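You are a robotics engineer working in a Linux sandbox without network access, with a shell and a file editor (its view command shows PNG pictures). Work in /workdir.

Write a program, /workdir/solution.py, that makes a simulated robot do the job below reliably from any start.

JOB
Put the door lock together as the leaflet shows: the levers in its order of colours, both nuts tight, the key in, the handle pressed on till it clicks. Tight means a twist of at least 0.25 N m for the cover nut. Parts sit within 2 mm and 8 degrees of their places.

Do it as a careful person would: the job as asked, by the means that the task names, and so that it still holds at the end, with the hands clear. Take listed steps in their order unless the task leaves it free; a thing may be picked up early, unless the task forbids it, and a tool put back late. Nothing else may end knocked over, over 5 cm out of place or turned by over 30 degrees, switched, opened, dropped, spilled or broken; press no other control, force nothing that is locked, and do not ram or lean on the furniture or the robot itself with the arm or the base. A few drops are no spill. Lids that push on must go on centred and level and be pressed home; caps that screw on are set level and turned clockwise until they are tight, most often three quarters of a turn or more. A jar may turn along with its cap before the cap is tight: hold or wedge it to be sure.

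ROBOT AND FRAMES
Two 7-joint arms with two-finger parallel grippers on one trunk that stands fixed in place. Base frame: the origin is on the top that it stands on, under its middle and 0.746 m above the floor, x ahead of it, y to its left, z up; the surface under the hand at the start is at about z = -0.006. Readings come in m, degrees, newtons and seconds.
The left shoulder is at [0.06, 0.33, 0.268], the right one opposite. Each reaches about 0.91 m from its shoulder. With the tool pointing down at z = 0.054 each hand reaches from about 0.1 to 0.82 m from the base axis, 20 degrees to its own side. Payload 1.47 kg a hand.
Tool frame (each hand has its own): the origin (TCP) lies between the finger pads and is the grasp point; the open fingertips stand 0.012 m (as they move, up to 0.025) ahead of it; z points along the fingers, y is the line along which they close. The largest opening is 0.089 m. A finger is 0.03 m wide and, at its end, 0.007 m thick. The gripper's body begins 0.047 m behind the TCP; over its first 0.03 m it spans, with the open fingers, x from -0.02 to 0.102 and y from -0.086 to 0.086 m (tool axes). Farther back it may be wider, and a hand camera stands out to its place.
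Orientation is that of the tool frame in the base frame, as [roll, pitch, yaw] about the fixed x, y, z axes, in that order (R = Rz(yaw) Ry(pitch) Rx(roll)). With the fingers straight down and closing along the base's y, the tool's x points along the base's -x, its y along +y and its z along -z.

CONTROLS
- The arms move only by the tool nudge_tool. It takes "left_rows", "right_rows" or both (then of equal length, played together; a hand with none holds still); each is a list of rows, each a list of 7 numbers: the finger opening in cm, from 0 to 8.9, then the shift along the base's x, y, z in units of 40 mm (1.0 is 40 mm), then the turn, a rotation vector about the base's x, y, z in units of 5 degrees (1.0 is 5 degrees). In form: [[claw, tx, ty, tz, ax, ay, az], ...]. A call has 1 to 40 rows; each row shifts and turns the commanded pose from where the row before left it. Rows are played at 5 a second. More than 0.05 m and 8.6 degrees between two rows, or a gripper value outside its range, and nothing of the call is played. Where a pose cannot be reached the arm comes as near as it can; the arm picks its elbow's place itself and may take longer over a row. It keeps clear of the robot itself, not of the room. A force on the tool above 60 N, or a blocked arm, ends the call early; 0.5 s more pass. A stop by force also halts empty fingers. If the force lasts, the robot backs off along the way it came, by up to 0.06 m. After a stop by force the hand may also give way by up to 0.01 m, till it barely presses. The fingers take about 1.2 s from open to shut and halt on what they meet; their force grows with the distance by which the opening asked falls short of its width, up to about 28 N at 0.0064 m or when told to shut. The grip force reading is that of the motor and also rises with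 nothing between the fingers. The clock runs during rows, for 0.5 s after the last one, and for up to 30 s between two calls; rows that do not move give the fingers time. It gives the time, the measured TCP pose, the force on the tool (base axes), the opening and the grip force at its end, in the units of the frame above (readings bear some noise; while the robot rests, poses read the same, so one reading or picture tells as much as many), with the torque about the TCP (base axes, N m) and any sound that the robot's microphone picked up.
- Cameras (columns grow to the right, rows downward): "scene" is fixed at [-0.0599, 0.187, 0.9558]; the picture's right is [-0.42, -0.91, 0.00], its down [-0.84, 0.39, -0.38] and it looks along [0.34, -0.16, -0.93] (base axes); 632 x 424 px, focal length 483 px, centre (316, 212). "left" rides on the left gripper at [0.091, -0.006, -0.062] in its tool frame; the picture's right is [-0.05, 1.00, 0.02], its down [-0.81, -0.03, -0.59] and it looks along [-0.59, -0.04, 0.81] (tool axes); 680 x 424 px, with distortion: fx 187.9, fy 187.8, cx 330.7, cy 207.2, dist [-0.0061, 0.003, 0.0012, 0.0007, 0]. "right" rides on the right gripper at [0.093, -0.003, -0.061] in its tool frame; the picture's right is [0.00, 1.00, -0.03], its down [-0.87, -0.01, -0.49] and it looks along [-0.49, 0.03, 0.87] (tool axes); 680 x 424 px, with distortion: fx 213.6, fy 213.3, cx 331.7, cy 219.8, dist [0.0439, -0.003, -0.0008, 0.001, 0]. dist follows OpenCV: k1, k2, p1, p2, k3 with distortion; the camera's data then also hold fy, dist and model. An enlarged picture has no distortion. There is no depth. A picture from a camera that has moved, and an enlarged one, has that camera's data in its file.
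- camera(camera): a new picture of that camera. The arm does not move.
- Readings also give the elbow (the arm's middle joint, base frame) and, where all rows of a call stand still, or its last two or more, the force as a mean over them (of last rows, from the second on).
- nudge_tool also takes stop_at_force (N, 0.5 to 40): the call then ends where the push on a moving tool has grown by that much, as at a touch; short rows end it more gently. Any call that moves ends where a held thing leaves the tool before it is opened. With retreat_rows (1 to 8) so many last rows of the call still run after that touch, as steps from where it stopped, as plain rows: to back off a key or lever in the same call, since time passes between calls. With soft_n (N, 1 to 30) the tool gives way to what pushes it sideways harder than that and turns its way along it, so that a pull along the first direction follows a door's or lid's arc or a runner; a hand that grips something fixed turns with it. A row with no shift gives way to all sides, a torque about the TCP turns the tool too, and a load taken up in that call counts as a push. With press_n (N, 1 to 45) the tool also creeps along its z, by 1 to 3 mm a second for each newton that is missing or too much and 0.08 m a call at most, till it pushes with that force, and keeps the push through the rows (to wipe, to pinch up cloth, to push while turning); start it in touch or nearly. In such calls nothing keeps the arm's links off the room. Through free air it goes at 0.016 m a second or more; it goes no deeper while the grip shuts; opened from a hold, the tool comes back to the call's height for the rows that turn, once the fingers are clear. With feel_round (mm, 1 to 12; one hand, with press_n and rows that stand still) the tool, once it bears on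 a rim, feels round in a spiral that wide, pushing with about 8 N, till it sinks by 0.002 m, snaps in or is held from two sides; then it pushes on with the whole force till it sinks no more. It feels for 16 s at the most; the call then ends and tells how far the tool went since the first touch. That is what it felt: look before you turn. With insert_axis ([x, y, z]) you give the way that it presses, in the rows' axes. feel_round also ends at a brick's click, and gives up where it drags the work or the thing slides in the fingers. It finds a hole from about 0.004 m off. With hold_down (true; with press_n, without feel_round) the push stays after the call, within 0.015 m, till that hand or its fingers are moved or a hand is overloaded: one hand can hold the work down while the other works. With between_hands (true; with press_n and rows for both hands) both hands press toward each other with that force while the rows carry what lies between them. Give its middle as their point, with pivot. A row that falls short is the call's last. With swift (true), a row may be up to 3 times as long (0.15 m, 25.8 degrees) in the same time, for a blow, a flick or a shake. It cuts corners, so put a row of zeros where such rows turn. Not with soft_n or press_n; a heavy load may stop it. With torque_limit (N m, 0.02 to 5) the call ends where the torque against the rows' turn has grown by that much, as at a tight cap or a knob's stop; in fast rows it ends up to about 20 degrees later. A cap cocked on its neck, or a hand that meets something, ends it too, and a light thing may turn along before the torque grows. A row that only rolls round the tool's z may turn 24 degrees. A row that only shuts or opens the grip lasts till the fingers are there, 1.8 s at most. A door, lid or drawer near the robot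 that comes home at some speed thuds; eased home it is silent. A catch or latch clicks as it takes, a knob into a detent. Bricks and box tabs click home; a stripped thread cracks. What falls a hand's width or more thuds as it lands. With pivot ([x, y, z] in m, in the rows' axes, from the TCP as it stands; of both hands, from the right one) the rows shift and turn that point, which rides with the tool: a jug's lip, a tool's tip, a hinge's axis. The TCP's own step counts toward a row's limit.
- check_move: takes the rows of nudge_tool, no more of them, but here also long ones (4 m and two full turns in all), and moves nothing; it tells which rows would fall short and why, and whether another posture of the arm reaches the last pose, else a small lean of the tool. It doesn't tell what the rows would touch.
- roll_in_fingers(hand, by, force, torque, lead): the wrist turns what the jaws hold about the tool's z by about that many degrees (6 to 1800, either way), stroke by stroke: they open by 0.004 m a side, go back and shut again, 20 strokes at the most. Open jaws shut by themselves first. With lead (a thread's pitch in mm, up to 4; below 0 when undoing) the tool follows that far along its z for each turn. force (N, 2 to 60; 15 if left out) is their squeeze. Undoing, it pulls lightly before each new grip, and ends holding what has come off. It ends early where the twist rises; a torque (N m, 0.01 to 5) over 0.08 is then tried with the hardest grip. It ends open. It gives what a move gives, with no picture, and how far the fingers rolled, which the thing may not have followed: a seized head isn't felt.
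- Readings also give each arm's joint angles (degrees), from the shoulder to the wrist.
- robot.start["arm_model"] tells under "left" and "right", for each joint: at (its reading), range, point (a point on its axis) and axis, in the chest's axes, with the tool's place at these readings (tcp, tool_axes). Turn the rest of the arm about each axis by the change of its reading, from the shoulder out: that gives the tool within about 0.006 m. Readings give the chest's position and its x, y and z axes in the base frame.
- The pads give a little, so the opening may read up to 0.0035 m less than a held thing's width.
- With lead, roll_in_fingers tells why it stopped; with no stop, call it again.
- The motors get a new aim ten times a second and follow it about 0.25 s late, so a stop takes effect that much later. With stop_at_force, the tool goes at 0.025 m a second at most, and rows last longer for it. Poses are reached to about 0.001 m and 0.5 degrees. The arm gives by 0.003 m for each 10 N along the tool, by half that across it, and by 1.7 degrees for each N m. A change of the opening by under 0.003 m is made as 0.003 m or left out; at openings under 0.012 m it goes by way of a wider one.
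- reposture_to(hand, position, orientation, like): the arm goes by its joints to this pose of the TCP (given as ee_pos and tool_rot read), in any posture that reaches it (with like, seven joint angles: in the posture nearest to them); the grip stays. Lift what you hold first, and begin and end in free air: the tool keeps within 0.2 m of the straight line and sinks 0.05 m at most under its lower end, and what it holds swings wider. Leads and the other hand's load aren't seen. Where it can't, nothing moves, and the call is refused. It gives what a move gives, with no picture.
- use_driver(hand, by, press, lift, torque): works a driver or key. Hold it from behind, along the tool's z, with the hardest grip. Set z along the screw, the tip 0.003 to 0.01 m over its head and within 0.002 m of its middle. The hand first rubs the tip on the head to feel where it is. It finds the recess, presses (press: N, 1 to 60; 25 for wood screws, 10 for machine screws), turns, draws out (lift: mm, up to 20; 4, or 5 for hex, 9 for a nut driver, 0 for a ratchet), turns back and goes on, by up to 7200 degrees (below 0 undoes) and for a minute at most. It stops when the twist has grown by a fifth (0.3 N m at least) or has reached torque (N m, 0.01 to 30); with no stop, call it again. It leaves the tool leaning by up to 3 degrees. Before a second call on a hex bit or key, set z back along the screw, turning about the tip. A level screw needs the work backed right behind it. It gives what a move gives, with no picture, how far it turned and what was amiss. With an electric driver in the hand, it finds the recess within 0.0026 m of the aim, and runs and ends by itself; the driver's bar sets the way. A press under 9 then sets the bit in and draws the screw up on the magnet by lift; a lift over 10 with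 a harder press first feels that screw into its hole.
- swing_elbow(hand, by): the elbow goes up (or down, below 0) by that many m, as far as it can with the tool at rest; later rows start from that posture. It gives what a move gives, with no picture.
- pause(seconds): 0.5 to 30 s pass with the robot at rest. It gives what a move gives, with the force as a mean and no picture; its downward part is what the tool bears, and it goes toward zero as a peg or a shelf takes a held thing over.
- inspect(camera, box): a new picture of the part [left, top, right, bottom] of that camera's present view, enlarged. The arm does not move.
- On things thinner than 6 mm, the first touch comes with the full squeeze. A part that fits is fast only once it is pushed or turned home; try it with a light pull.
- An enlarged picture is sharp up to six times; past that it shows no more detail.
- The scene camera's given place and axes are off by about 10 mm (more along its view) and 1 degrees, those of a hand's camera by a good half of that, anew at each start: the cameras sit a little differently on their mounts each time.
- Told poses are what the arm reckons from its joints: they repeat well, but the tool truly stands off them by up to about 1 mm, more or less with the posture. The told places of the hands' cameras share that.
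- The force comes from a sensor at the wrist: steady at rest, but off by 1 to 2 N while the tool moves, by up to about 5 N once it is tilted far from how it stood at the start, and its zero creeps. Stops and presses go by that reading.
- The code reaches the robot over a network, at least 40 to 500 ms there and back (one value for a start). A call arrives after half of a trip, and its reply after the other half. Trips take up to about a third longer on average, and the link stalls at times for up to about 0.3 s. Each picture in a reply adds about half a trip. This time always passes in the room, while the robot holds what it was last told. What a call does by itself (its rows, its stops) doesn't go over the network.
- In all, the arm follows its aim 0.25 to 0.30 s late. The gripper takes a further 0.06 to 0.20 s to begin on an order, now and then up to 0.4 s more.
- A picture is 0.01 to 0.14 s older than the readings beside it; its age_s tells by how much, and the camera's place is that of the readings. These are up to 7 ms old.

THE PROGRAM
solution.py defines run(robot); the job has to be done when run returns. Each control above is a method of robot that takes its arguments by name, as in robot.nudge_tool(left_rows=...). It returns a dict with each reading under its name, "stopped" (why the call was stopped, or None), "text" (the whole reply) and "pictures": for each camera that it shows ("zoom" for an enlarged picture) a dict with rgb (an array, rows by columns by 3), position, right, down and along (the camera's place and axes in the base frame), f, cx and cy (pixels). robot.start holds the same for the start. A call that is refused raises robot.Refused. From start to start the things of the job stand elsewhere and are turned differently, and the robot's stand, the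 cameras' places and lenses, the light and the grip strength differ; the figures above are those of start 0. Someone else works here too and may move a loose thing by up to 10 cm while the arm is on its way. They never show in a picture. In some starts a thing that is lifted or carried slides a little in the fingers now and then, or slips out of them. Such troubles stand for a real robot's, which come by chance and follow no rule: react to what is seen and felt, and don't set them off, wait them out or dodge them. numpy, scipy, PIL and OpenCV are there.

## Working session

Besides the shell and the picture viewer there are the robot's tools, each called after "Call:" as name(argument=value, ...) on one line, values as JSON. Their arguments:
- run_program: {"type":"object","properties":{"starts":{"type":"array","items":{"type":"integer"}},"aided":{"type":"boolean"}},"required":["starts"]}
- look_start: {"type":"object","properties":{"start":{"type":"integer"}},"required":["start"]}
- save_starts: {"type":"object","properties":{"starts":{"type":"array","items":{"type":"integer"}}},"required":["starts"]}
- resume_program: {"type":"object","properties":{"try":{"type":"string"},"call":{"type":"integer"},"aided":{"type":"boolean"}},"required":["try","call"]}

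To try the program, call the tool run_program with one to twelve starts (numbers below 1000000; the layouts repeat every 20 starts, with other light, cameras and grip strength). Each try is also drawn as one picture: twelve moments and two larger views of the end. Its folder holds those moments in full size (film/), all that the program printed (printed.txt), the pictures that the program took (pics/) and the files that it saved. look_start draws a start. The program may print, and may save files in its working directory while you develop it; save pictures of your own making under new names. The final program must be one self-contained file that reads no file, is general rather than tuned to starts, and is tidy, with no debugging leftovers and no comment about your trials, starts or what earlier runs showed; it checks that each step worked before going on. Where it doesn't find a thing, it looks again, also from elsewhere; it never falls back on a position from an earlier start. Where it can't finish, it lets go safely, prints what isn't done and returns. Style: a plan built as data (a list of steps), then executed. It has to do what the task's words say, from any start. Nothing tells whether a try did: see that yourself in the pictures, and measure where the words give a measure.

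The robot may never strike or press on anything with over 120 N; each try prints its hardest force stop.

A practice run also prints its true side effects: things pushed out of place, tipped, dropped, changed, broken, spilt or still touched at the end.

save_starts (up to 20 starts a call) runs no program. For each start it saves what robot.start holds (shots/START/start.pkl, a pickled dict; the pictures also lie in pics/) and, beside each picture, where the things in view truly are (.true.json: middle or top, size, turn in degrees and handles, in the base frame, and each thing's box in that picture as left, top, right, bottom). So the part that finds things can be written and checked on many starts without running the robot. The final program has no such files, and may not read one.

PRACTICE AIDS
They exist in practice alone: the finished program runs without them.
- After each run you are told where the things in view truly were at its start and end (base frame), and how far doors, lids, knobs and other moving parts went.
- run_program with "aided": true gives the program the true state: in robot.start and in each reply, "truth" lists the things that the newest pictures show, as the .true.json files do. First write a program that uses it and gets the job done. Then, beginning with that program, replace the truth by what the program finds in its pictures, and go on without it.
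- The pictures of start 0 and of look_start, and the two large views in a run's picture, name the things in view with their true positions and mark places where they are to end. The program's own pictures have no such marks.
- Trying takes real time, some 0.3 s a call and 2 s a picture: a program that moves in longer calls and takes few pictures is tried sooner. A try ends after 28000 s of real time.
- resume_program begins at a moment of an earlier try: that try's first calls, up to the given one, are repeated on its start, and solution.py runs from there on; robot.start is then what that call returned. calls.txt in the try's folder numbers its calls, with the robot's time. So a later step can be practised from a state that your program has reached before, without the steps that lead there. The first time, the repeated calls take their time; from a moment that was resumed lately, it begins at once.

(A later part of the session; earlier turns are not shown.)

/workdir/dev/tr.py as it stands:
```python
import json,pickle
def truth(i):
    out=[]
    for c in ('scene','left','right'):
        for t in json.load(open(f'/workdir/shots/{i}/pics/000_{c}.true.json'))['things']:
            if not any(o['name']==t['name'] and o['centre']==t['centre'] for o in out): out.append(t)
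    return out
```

View /workdir/runs/002_start0/film.png

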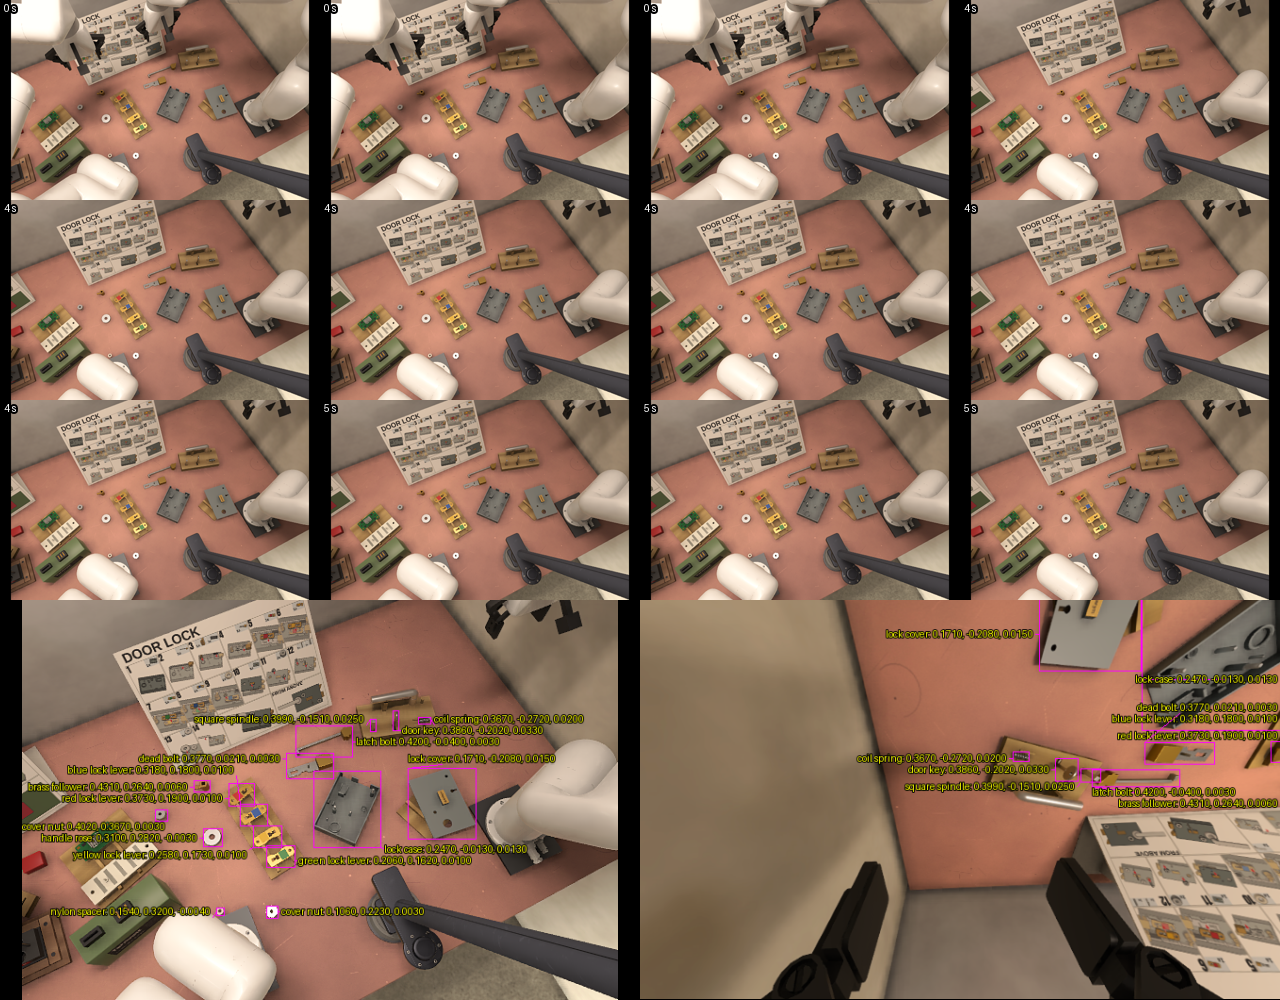

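```bash
cd /workdir && ls -R runs/002_start0; cat runs/002_start0/calls.txt; head -c 1500 runs/002_start0/printed.txt
```

```text
runs/002_start0:
calls.txt
film
film.png
pics
printed.txt
solution.py

runs/002_start0/film:
00_0s.png
01_0s.png
02_0s.png
03_4s.png
04_4s.png
05_4s.png
06_4s.png
07_4s.png
08_4s.png
09_5s.png
10_5s.png
11_5s.png

runs/002_start0/pics:
000_left.json
000_left.png
000_right.json
000_right.png
000_scene.json
000_scene.png
001_zoom.json
001_zoom.png
003_scene.json
003_scene.png
004_zoom.json
004_zoom.png
005_zoom.json
005_zoom.png
006_zoom.json
006_zoom.png
007_zoom.json
007_zoom.png
008_zoom.json
008_zoom.png
009_zoom.json
009_zoom.png
010_zoom.json
010_zoom.png
011_zoom.json
011_zoom.png
012_zoom.json
012_zoom.png
1 0.1 s inspect
2 3.5 s nudge_tool
3 3.6 s camera
4 3.8 s inspect
5 3.9 s inspect
6 4.0 s inspect
7 4.1 s inspect
8 4.3 s inspect
9 4.4 s inspect
10 4.5 s inspect
11 4.7 s inspect
12 4.8 s inspect
/workdir/runs/002_start0
[{"name": "lock case", "centre": [0.247, -0.013, 0.013], "size": [0.143, 0.099, 0.039], "yaw": -49.0, "tilt": 0, "foot_top_z": [-0.006, 0.033]}, {"name": "red lock lever", "centre": [0.373, 0.19, 0.01], "size": [0.06, 0.023, 0.003], "yaw": -72.0, "tilt": 0, "foot_top_z": [0.009, 0.011]}, {"name": "yellow lock lever", "centre": [0.258, 0.173, 0.01], "size": [0.06, 0.023, 0.003], "yaw": -81.0, "tilt": 0, "foot_top_z": [0.009, 0.011]}, {"name": "green lock lever", "centre": [0.206, 0.162, 0.01], "size": [0.06, 0.023, 0.003], "yaw": 96.0, "tilt": 0, "foot_top_z": [0.009, 0.011]}, {"name": "blue lock lever", "centre": [0.318, 0.18, 0.01], "size": [0.06, 0.023, 0.003], "yaw": 99.0, "tilt": 0, "foot_top_z": [0.009, 0.011]}, {"name": "latch bolt", "centre": [0.42, -0.04, 0.003], "size": [0.146, 0.027, 0.019], "yaw": -91.0, "tilt":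 0, "foot_top_z": [-0.006, 0.013]}, {"name": "dead bolt", "centre": [0.377, 0.021, 0.003], "size": [0.105, 0.029, 0.02], "yaw": -95.0, "tilt": 0, "foot_top_z": [-0.006, 0.013]}, {"name": "brass follower", "centre": [0.431, 0.264, 0.006], "size": [0.018, 0.034, 0.024], "yaw": -16.0, "tilt": 0, "foot_top_z": [-0.006, 0.018]}, {"name": "nylon spacer", "centre": [0.154, 0.32, -0.004], "size": [0.015, 0.015, 0.006], "yaw": -78.0, "tilt": 0, "foot_top_z": [-0.006, -0.001]}, {"name": "handle rose", "centre": [0.31, 0.282, -0.003], "size": [0.04, 0.04, 0.008], "yaw": -111.0, "tilt": 0, "foot_top_z": [-0.006, 0.001]}, {"name": "lock cover", "
```

```bash
cd /workdir && cat > dev/mont.py <<'E'
import sys,numpy as np
from PIL import Image
def mont(files,out,cols=2,scale=1.0):
    ims=[Image.open(f).convert('RGB') if isinstance(f,str) else Image.fromarray(f) for f in files]
    w=max(i.width for i in ims);h=max(i.height for i in ims)
    rows=(len(ims)+cols-1)//cols
    M=Image.new('RGB',(w*cols,h*rows))
    for k,i in enumerate(ims): M.paste(i,((k%cols)*w,(k//cols)*h))
    if scale!=1: M=M.resize((int(M.width*scale),int(M.height*scale)),Image.LANCZOS)
    M.save(out)
if __name__=='__main__':
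    mont(sys.argv[4:],sys.argv[1],int(sys.argv[2]),float(sys.argv[3]))
E
P=runs/002_start0/pics; python3 dev/mont.py dev/a.png 2 1 $P/00[4-7]_zoom.png;  python3 dev/mont.py dev/b.png 3 1 $P/00[89]_zoom.png $P/01?_zoom.png $P/001_zoom.png
```

```text
(no output)
```

View /workdir/dev/a.png

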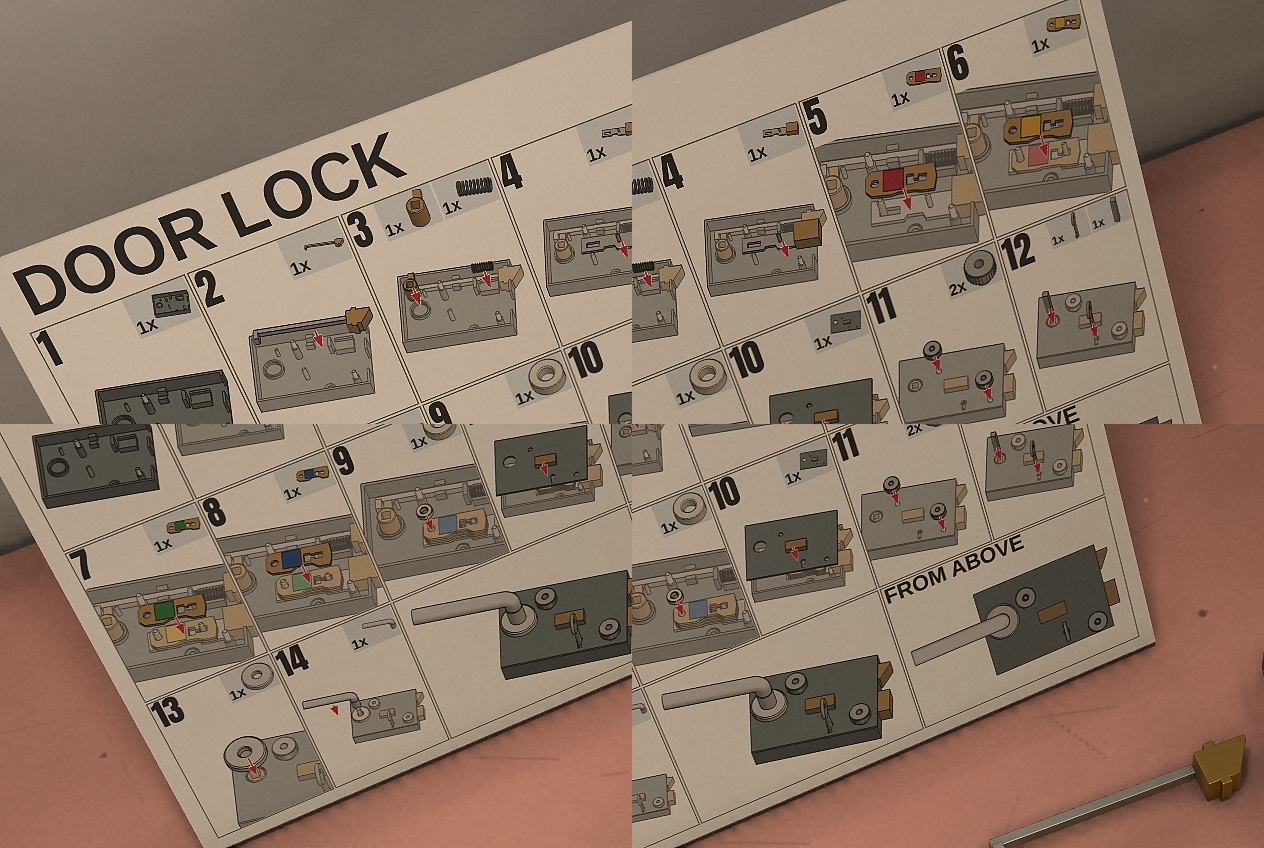

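View /workdir/dev/b.png

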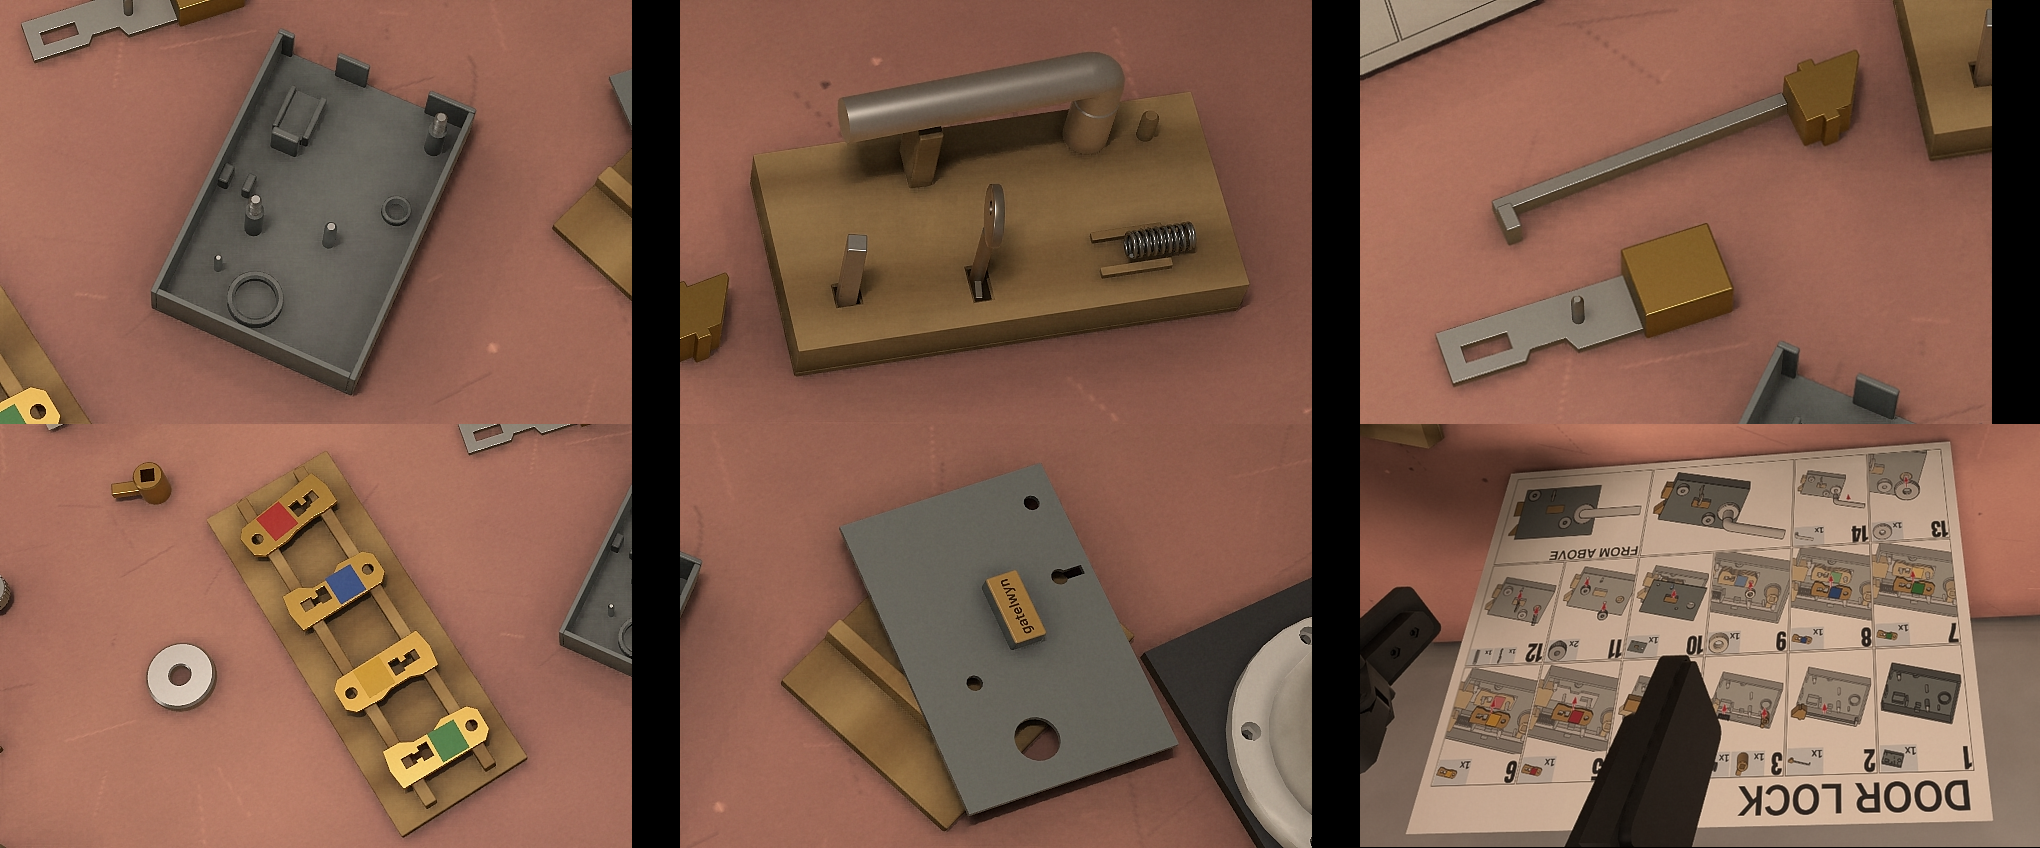

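```bash
cd /workdir
cat > dev/lib0.py <<'E'
import numpy as np, pickle, time
from scipy.spatial.transform import Rotation as Rot
def Rz(a): return Rot.from_euler('z',a,degrees=True).as_matrix()
def Ry(a): return Rot.from_euler('y',a,degrees=True).as_matrix()
def Rx(a): return Rot.from_euler('x',a,degrees=True).as_matrix()
def down(yaw,tilt=0): return Rz(yaw)@Rx(180)@Ry(tilt)
def wrap(a): return (a+180)%360-180
BASE={'left':np.array([.06,.33]),'right':np.array([.06,-.33])}
class B:
    def __init__(s,robot):
        s.r=robot; s.st=dict(robot.start); s.log=[]
        s.mount={}; s.gap={}
        for h in BASE:
            p=robot.start['pictures'].get(h) or robot.camera(camera=h)['pictures'][h]
            P,R=s.pose(h)
            C=np.array([p['right'],p['down'],p['along']]).T
            s.mount[h]=(R.T@(p['position']-P),R.T@C,p)
            s.gap[h]=8.9
    def pose(s,h): return np.array(s.st[h+'_ee_pos']),Rot.from_euler('xyz',s.st[h+'_tool_rot'],degrees=True).as_matrix()
    def call(s,n,**k):
        r=getattr(s.r,n)(**k)
        if 'left_ee_pos' in r: s.st=r
        return r
    def extra(s,r):
        return [l for l in r['text'].split('\n') if not l.startswith(('left_','right_','chest','time_s'))]
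    def move(s,h,pos,yaw,tilt=0,gap=None,step=.03,quiet=False,**k):
        if gap is not None: s.gap[h]=gap
        P,R=s.pose(h); pos=np.array(pos,float)
        y0=np.degrees(np.arctan2(R[0,1],-R[1,1])); t0=np.degrees(np.arcsin(R[2,0]))
        az=lambda p:np.degrees(np.arctan2(*(p[:2]-BASE[h])[::-1]))
        j7=s.st[h+'_joint angles'][6]
        rel0=-j7+wrap(y0-az(P)+j7)
        dy=wrap(yaw-az(pos))+az(pos)-rel0-az(P)
        n=int(max(np.linalg.norm(pos-P)/step,np.hypot(dy,tilt-t0)/8))+1
        rows=[];Rp=R
        for i in range(1,n+1):
            Rn=down(y0+dy*i/n,t0+(tilt-t0)*i/n)
            rows.append([s.gap[h],*((pos-P)/n/.04),*(Rot.from_matrix(Rn@Rp.T).as_rotvec(degrees=True)/5)]);Rp=Rn
        rows=[[float(x) for x in r] for r in rows]
        for i in range(0,n,40):
            t=time.time()
            r=s.call('nudge_tool',**{h+'_rows':rows[i:i+40]},**k)
            if r['stopped']: break
        P,R=s.pose(h)
        if not quiet: print(h,'n',n,'t',r['time_s'],'rt %.1f'%(time.time()-t),'err',np.round((P-pos)*1000,1),np.round(Rot.from_matrix(R@down(yaw,tilt).T).as_rotvec(degrees=True),2),r[h+'_joint angles'],'F',r[h+'_ft_force'],s.extra(r))
        return r
    def zoom(s,h,pt,z,tag=''):
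        import cv2
        P,R=s.pose(h); mp,mR,p=s.mount[h]
        c=(R@mR).T@(np.array(pt)-(P+R@mp))
        uv=cv2.projectPoints(c[None],np.zeros(3),np.zeros(3),np.array([[p['f'],0,p['cx']],[0,p.get('fy',p['f']),p['cy']],[0,0,1]]),np.array(p.get('dist',np.zeros(5)),float))[0].ravel()
        H,W=p['rgb'].shape[:2]; w,hh=W/z/2,H/z/2
        u=np.clip(uv[0],w,W-w); v=np.clip(uv[1],hh,H-hh)
        r=s.call('inspect',camera=h,box=[int(round(x)) for x in (u-w,v-hh,u+w,v+hh)])
        q=dict(r['pictures']['zoom']); q.update(tag=tag,hand=h,P=P,R=R,q=s.st[h+'_joint angles'],gap=s.st[h+'_finger_gap'],truth=r.get('truth')); s.log.append(q)
        return q
    def save(s,n='log.pkl'): pickle.dump(s.log,open(n,'wb'))
E
cat > solution.py <<'E'
import sys; sys.path.insert(0,'/workdir/dev')
from lib0 import *
def run(robot):
    b=B(robot)
    b.move('left',[.33,.42,.3],100)
    b.move('right',[.40,.1,.25],180)
    r=b.call('camera',camera='right')
    print([t['name'] for t in r['truth']])
    b.move('right',[.35,.1,.25],30)
    b.move('right',[.5,.1,.17],0,75)
    r=b.call('camera',camera='right')
    print([t['name'] for t in r['truth']])
    for i in range(3):
        for j in range(3):
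            b.call('inspect',camera='right',box=[110+j*145,70+i*100,110+j*145+170,70+i*100+106])
    b.move('right',[.35,-.1,.25],0,30)
    r=b.call('camera',camera='right')
    print(r['truth'])
E
```

```text
(no output)
```

Call:
run_program(starts=[0], aided=true)

```text
start 0: the program ran to its end; ended at 17 s after 17 calls; force stops 0; side effects: none; picture: runs/003_start0/film.png
truly, at the start (base frame, m): lock case middle [0.247, -0.013, 0.013], turned -49.0 degrees; red lock lever middle [0.373, 0.19, 0.01], turned -72.0 degrees; yellow lock lever middle [0.258, 0.173, 0.01], turned -81.0 degrees; green lock lever middle [0.206, 0.162, 0.01], turned 96.0 degrees; blue lock lever middle [0.318, 0.18, 0.01], turned 99.0 degrees; latch bolt middle [0.42, -0.04, 0.003], turned -91.0 degrees; dead bolt middle [0.377, 0.021, 0.003], turned -95.0 degrees; brass follower middle [0.431, 0.264, 0.006], turned -16.0 degrees; nylon spacer middle [0.154, 0.32, -0.004], turned -78.0 degrees; handle rose middle [0.31, 0.282, -0.003], turned -111.0 degrees; lock cover middle [0.171, -0.208, 0.015], turned -6.0 degrees; square spindle middle [0.399, -0.151, 0.025], turned 152.0 degrees; door key middle [0.386, -0.202, 0.033], turned -114.0 degrees; coil spring middle [0.367, -0.272, 0.02], turned 76.0 degrees; cover nut middle [0.402, 0.367, 0.003], turned 113.0 degrees; cover nut middle [0.106, 0.223, 0.003], turned 124.0 degrees
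truly, at the end (base frame, m): lock case middle [0.247, -0.013, 0.013], turned -49.0 degrees; red lock lever middle [0.373, 0.19, 0.01], turned -72.0 degrees; yellow lock lever middle [0.258, 0.173, 0.01], turned -81.0 degrees; green lock lever middle [0.206, 0.162, 0.01], turned 96.0 degrees; blue lock lever middle [0.318, 0.18, 0.01], turned 99.0 degrees; latch bolt middle [0.42, -0.04, 0.003], turned -91.0 degrees; dead bolt middle [0.377, 0.021, 0.003], turned -95.0 degrees; brass follower middle [0.431, 0.264, 0.006], turned -16.0 degrees; nylon spacer middle [0.154, 0.32, -0.004], turned -78.0 degrees; handle rose middle [0.31, 0.282, -0.003], turned -111.0 degrees; lock cover middle [0.171, -0.208, 0.015], turned -6.0 degrees; square spindle middle [0.399, -0.151, 0.025], turned 152.0 degrees; door key middle [0.386, -0.202, 0.033], turned -114.0 degrees; coil spring middle [0.367, -0.272, 0.02], turned 76.0 degrees; cover nut middle [0.402, 0.367, 0.003], turned 113.0 degrees; cover nut middle [0.106, 0.223, 0.003], turned 124.0 degrees
f base, trunk or arm so far: 38 N', 'stops so far: 1', 'stopped in row 9 (right hand): the arm was blocked (forearm on something outside); the commanded pose is now the measured one']
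[{'name': 'lock case', 'centre': [0.247, -0.013, 0.013], 'size': [0.143, 0.099, 0.039], 'yaw': -49.0, 'tilt': 0, 'foot_top_z': [-0.006, 0.033]}, {'name': 'red lock lever', 'centre': [0.373, 0.19, 0.01], 'size': [0.06, 0.023, 0.003], 'yaw': -72.0, 'tilt': 0, 'foot_top_z': [0.009, 0.011]}, {'name': 'yellow lock lever', 'centre': [0.258, 0.173, 0.01], 'size': [0.06, 0.023, 0.003], 'yaw': -81.0, 'tilt': 0, 'foot_top_z': [0.009, 0.011]}, {'name': 'green lock lever', 'centre': [0.206, 0.162, 0.01], 'size': [0.06, 0.023, 0.003], 'yaw': 96.0, 'tilt': 0, 'foot_top_z': [0.009, 0.011]}, {'name': 'blue lock lever', 'centre': [0.318, 0.18, 0.01], 'size': [0.06, 0.023, 0.003], 'yaw': 99.0, 'tilt': 0, 'foot_top_z': [0.009, 0.011]}, {'name': 'latch bolt', 'centre': [0.42, -0.04, 0.003], 'size': [0.146, 0.027, 0.019], 'yaw': -91.0, 'tilt': 0, 'foot_top_z': [-0.006, 0.013]}, {'name': 'dead bolt', 'centre': [0.377, 0.021, 0.003], 'size': [0.105, 0.029, 0.02], 'yaw': -95.0, 'tilt': 0, 'foot_top_z': [-0.006, 0.013]}, {'name': 'brass follower', 'centre': [0.431, 0.264, 0.006], 'size': [0.018, 0.034, 0.024], 'yaw': -16.0, 'tilt': 0, 'foot_top_z': [-0.006, 0.018]}, {'name': 'nylon spacer', 'centre': [0.154, 0.32, -0.004], 'size': [0.015, 0.015, 0.006], 'yaw': -78.0, 'tilt': 0, 'foot_top_z': [-0.006, -0.001]}, {'name': 'handle rose', 'centre': [0.31, 0.282, -0.003], 'size': [0.04, 0.04, 0.008], 'yaw': -111.0, 'tilt': 0, 'foot_top_z': [-0.006, 0.001]}, {'name': 'lock cover', 'centre': [0.171, -0.208, 0.015], 'size': [0.143, 0.099, 0.012], 'yaw': -6.0, 'tilt': 0, 'foot_top_z': [0.009, 0.022]}, {'name': 'square spindle', 'centre': [0.399, -0.151, 0.025], 'size': [0.008, 0.008, 0.055], 'yaw': 152.0, 'tilt': 0, 'foot_top_z': [-0.003, 0.053]}, {'name': 'door key', 'centre': [0.386, -0.202, 0.033], 'size':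 [0.006, 0.024, 0.072], 'yaw': -114.0, 'tilt': 0, 'foot_top_z': [-0.003, 0.069]}, {'name': 'coil spring', 'centre': [0.367, -0.272, 0.02], 'size': [0.027, 0.011, 0.011], 'yaw': 76.0, 'tilt': 0, 'foot_top_z': [0.015, 0.026]}, {'name': 'cover nut', 'centre': [0.402, 0.367, 0.003], 'size': [0.023, 0.023, 0.019], 'yaw': 113.0, 'tilt': 0, 'foot_top_z': [-0.006, 0.013]}, {'name': 'cover nut', 'centre': [0.106, 0.223, 0.003], 'size': [0.023, 0.023, 0.019], 'yaw': 124.0, 'tilt': 0, 'foot_top_z': [-0.006, 0.013]}]
```

```bash
cd /workdir && cut -c1-500 runs/003_start0/printed.txt; ls runs/003_start0/pics/*.png
```

```text
left n 11 t 2.8 rt 1.6 err [  4.6 -13.1   1.5] [ 0.04 -0.2   5.8 ] [124.3, -109.7, -19.9, 124.9, -54.8, 156.8, -175.4] F [-0.5, -0.1, 0.0] ["left hand out of reach, approached as far as the arm can: row 11 (row 11: the arm would meet the robot's body; short by 0.014 m and 6.0 degrees)", "left joints allow a turn about the tool's z of: [0.0, -360.0]"]
right n 6 t 4.6 rt 1.0 err [ 0.1  0.5 -0.2] [0. 0. 0.] [39.7, 14.8, 13.7, 95.1, -3.7, 70.5, -125.8] F [-0.4, 0.1, -0.2] ["right joints allow a turn about the tool's z of: [310.0, -50.0]"]
['lock case', 'red lock lever', 'yellow lock lever', 'green lock lever', 'blue lock lever', 'latch bolt', 'dead bolt', 'brass follower', 'nylon spacer', 'handle rose', 'lock cover', 'square spindle', 'door key', 'coil spring', 'cover nut', 'cover nut']
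right n 19 t 9.3 rt 2.4 err [0.7 0.3 0.8] [ 0.14 -0.04  0.2 ] [50.5, 8.6, 5.8, 102.9, -0.9, 68.4, 26.4] F [0.2, 0.0, 0.0] ["right joints allow a turn about the tool's z of: [150.0, -200.0]"]
right n 11 t 12.3 rt 1.8 err [0.7 0.1 0. ] [ 0.08 -0.    0.09] [66.1, 24.4, -6.5, 117.6, -103.3, 57.9, 142.5] F [-0.3, -0.7, -0.6] ["right joints allow a turn about the tool's z of: [30.0, -310.0]"]
['lock case', 'red lock lever', 'yellow lock lever', 'green lock lever', 'blue lock lever', 'latch bolt', 'dead bolt', 'brass follower', 'nylon spacer', 'handle rose', 'lock cover', 'square spindle', 'door key', 'coil spring', 'cover nut', 'cover nut']
right n 9 t 17.2 rt 1.9 err [ 7.4 10.7 -4.2] [-0.17 -2.4  -0.  ] [60.6, -32.8, -10.0, 151.2, -42.7, 47.8, 77.0] F [-0.3, -0.5, -0.5] ["right joints allow a turn about the tool's z of: [170.0, -270.0]", 'the right forearm leant on something, up to 62 N', 'hardest press of base, trunk or arm so far: 38 N', 'stops so far: 1', 'stopped in row 9 (right hand): the arm was blocked (forearm on something outside); the commanded pose is now the measured one']
[{'name': 'lock case', 'centre': [0.247, -0.013, 0.013], 'size': [0.143, 0.099, 0.039], 'yaw': -49.0, 'tilt': 0, 'foot_top_z': [-0.006, 0.033]}, {'name': 'red lock lever', 'centre': [0.373, 0.19, 0.01], 'size': [0.06, 0.023, 0.003], 'yaw': -72.0, 'tilt': 0, 'foot_top_z': [0.009, 0.011]}, {'name': 'yellow lock lever', 'centre': [0.258, 0.173, 0.01], 'size': [0.06, 0.023, 0.003], 'yaw': -81.0, 'tilt': 0, 'foot_top_z': [0.009, 0.011]}, {'name': 'green lock lever', 'centre': [0.206, 0.162, 0.01], 's
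runs/003_start0/pics/000_left.png
runs/003_start0/pics/000_right.png
runs/003_start0/pics/000_scene.png
runs/003_start0/pics/003_right.png
runs/003_start0/pics/007_right.png
runs/003_start0/pics/008_zoom.png
runs/003_start0/pics/009_zoom.png
runs/003_start0/pics/010_zoom.png
runs/003_start0/pics/011_zoom.png
runs/003_start0/pics/012_zoom.png
runs/003_start0/pics/013_zoom.png
runs/003_start0/pics/014_zoom.png
runs/003_start0/pics/015_zoom.png
runs/003_start0/pics/016_zoom.png
runs/003_start0/pics/019_right.png
```

View /workdir/runs/003_start0/film.png

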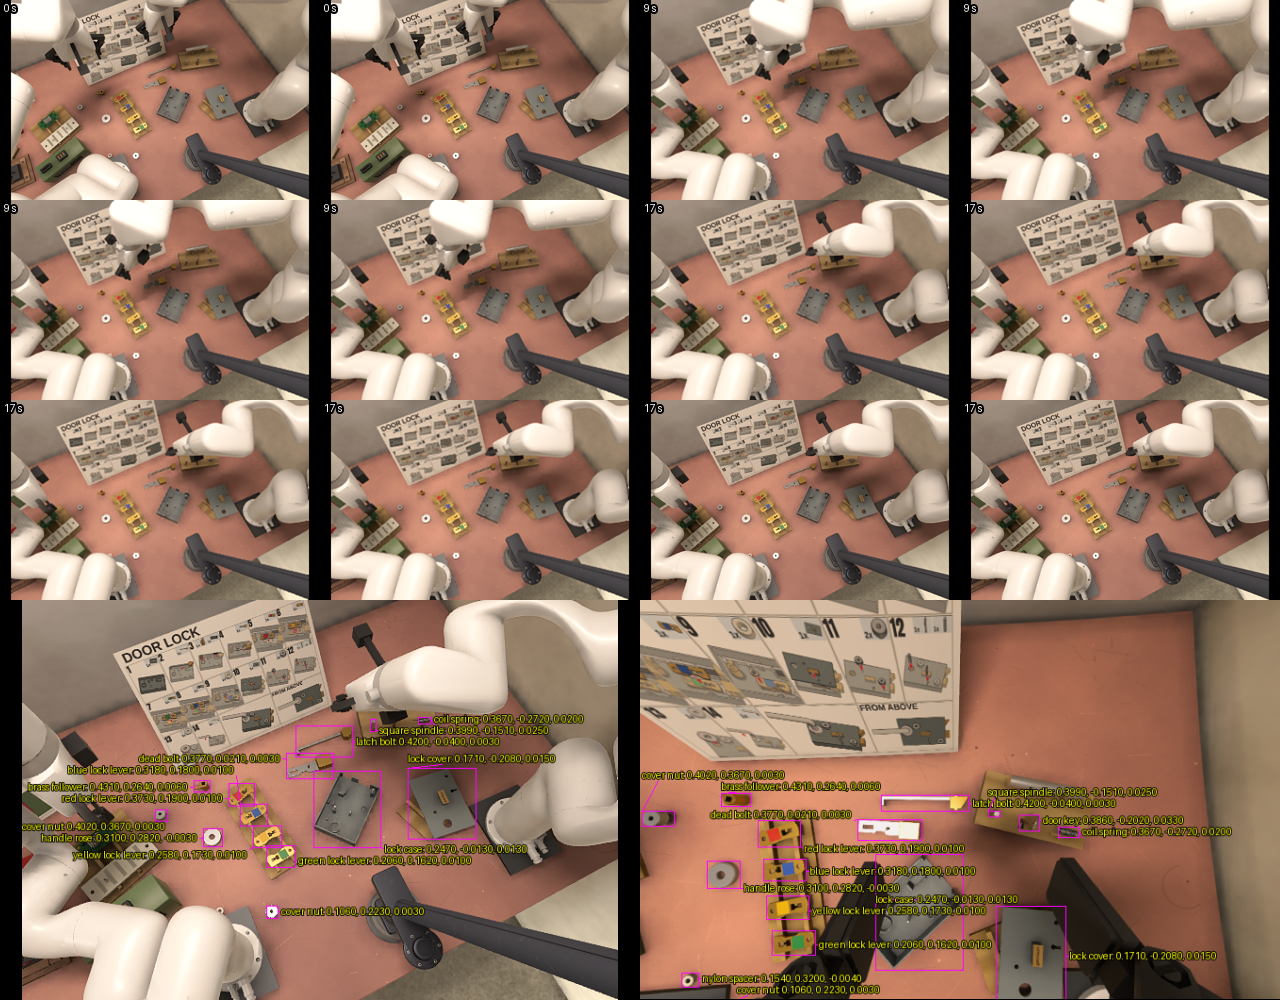

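```bash
cd /workdir && P=runs/003_start0/pics; python3 dev/mont.py dev/a.png 3 0.9 $P/*_zoom.png
```

```text
(no output)
```

View /workdir/dev/a.png

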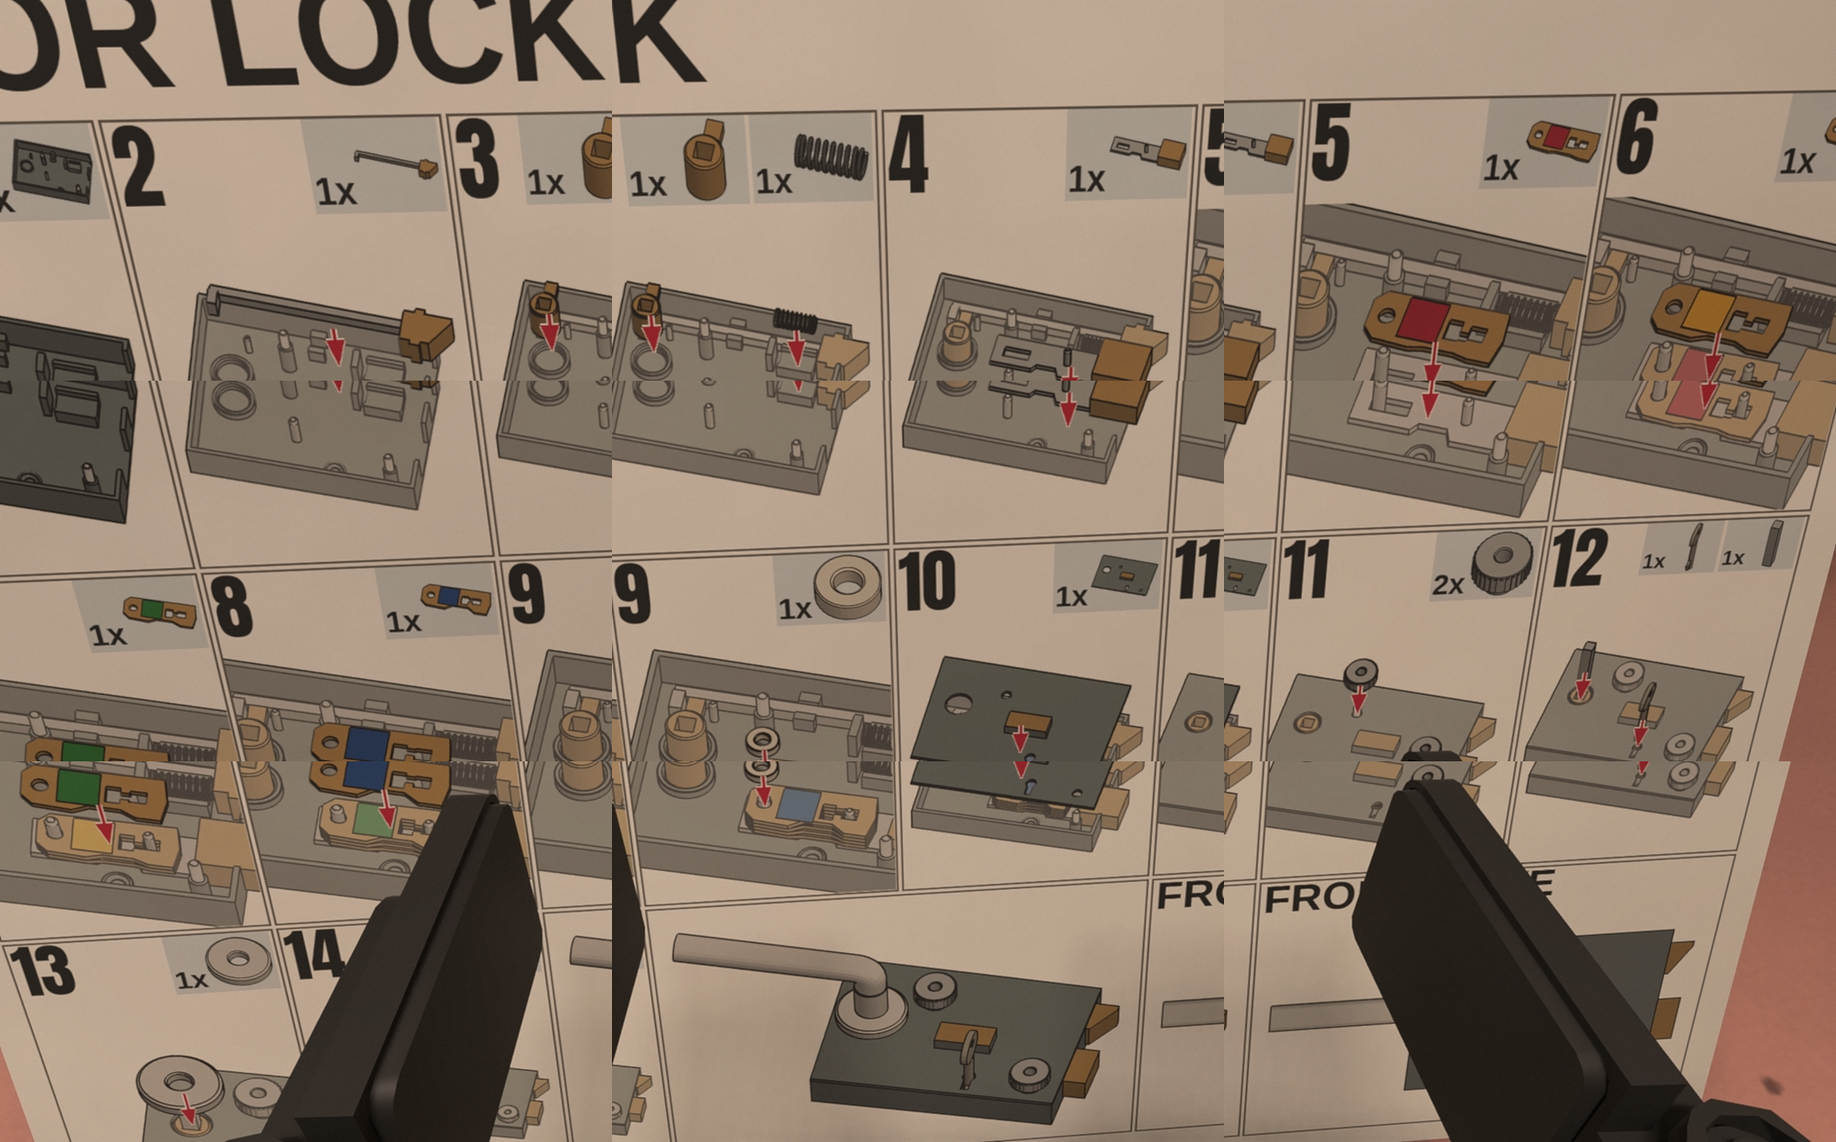

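```bash
cd /workdir/dev && cat > ortho0.py <<'E'
import pickle,numpy as np,cv2
from mont import mont
def proj(p,X):
    c=(X-p['position'])@np.array([p['right'],p['down'],p['along']]).T
    x=c[...,:2]/np.maximum(c[...,2:],1e-3)
    k=p.get('dist',np.zeros(5)); r2=(x**2).sum(-1,keepdims=True)
    ok=(c[...,2]>0)&(r2[...,0]<5)
    x=x*(1+k[0]*r2+k[1]*r2**2)
    return np.where(ok[...,None],x*[p['f'],p.get('fy',p['f'])]+[p['cx'],p['cy']],-10)
ims=[]
res=.004
xs=np.arange(.95,-.25,-res);ys=np.arange(.65,-1.15,-res)
for i in range(20):
    d=pickle.load(open(f'../shots/{i}/start.pkl','rb'))
    X=np.stack([*np.meshgrid(xs,ys,indexing='ij'),np.zeros((len(xs),len(ys)))],-1)
    out=np.zeros(X.shape,np.uint8)
    for c in ('left','right','scene'):
        p=d['pictures'][c];uv=proj(p,X).astype(np.float32)
        im=cv2.remap(p['rgb'],uv,None,1); m=cv2.remap(np.ones(p['rgb'].shape[:2],np.uint8),uv,None,0)>0
        out[m]=im[m]
    for y in (-.5,-.33,.33): cv2.line(out,(int((.65-y)/res),0),(int((.65-y)/res),999),(0,255,255),1)
    cv2.line(out,(0,int(.89/res)),(999,int(.89/res)),(0,255,255),1)
    cv2.putText(out,str(i),(5,25),0,1,(255,0,0),2)
    ims.append(out)
mont(ims,'a.png',4)
E
python3 ortho0.py
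```

```text
(no output)
```

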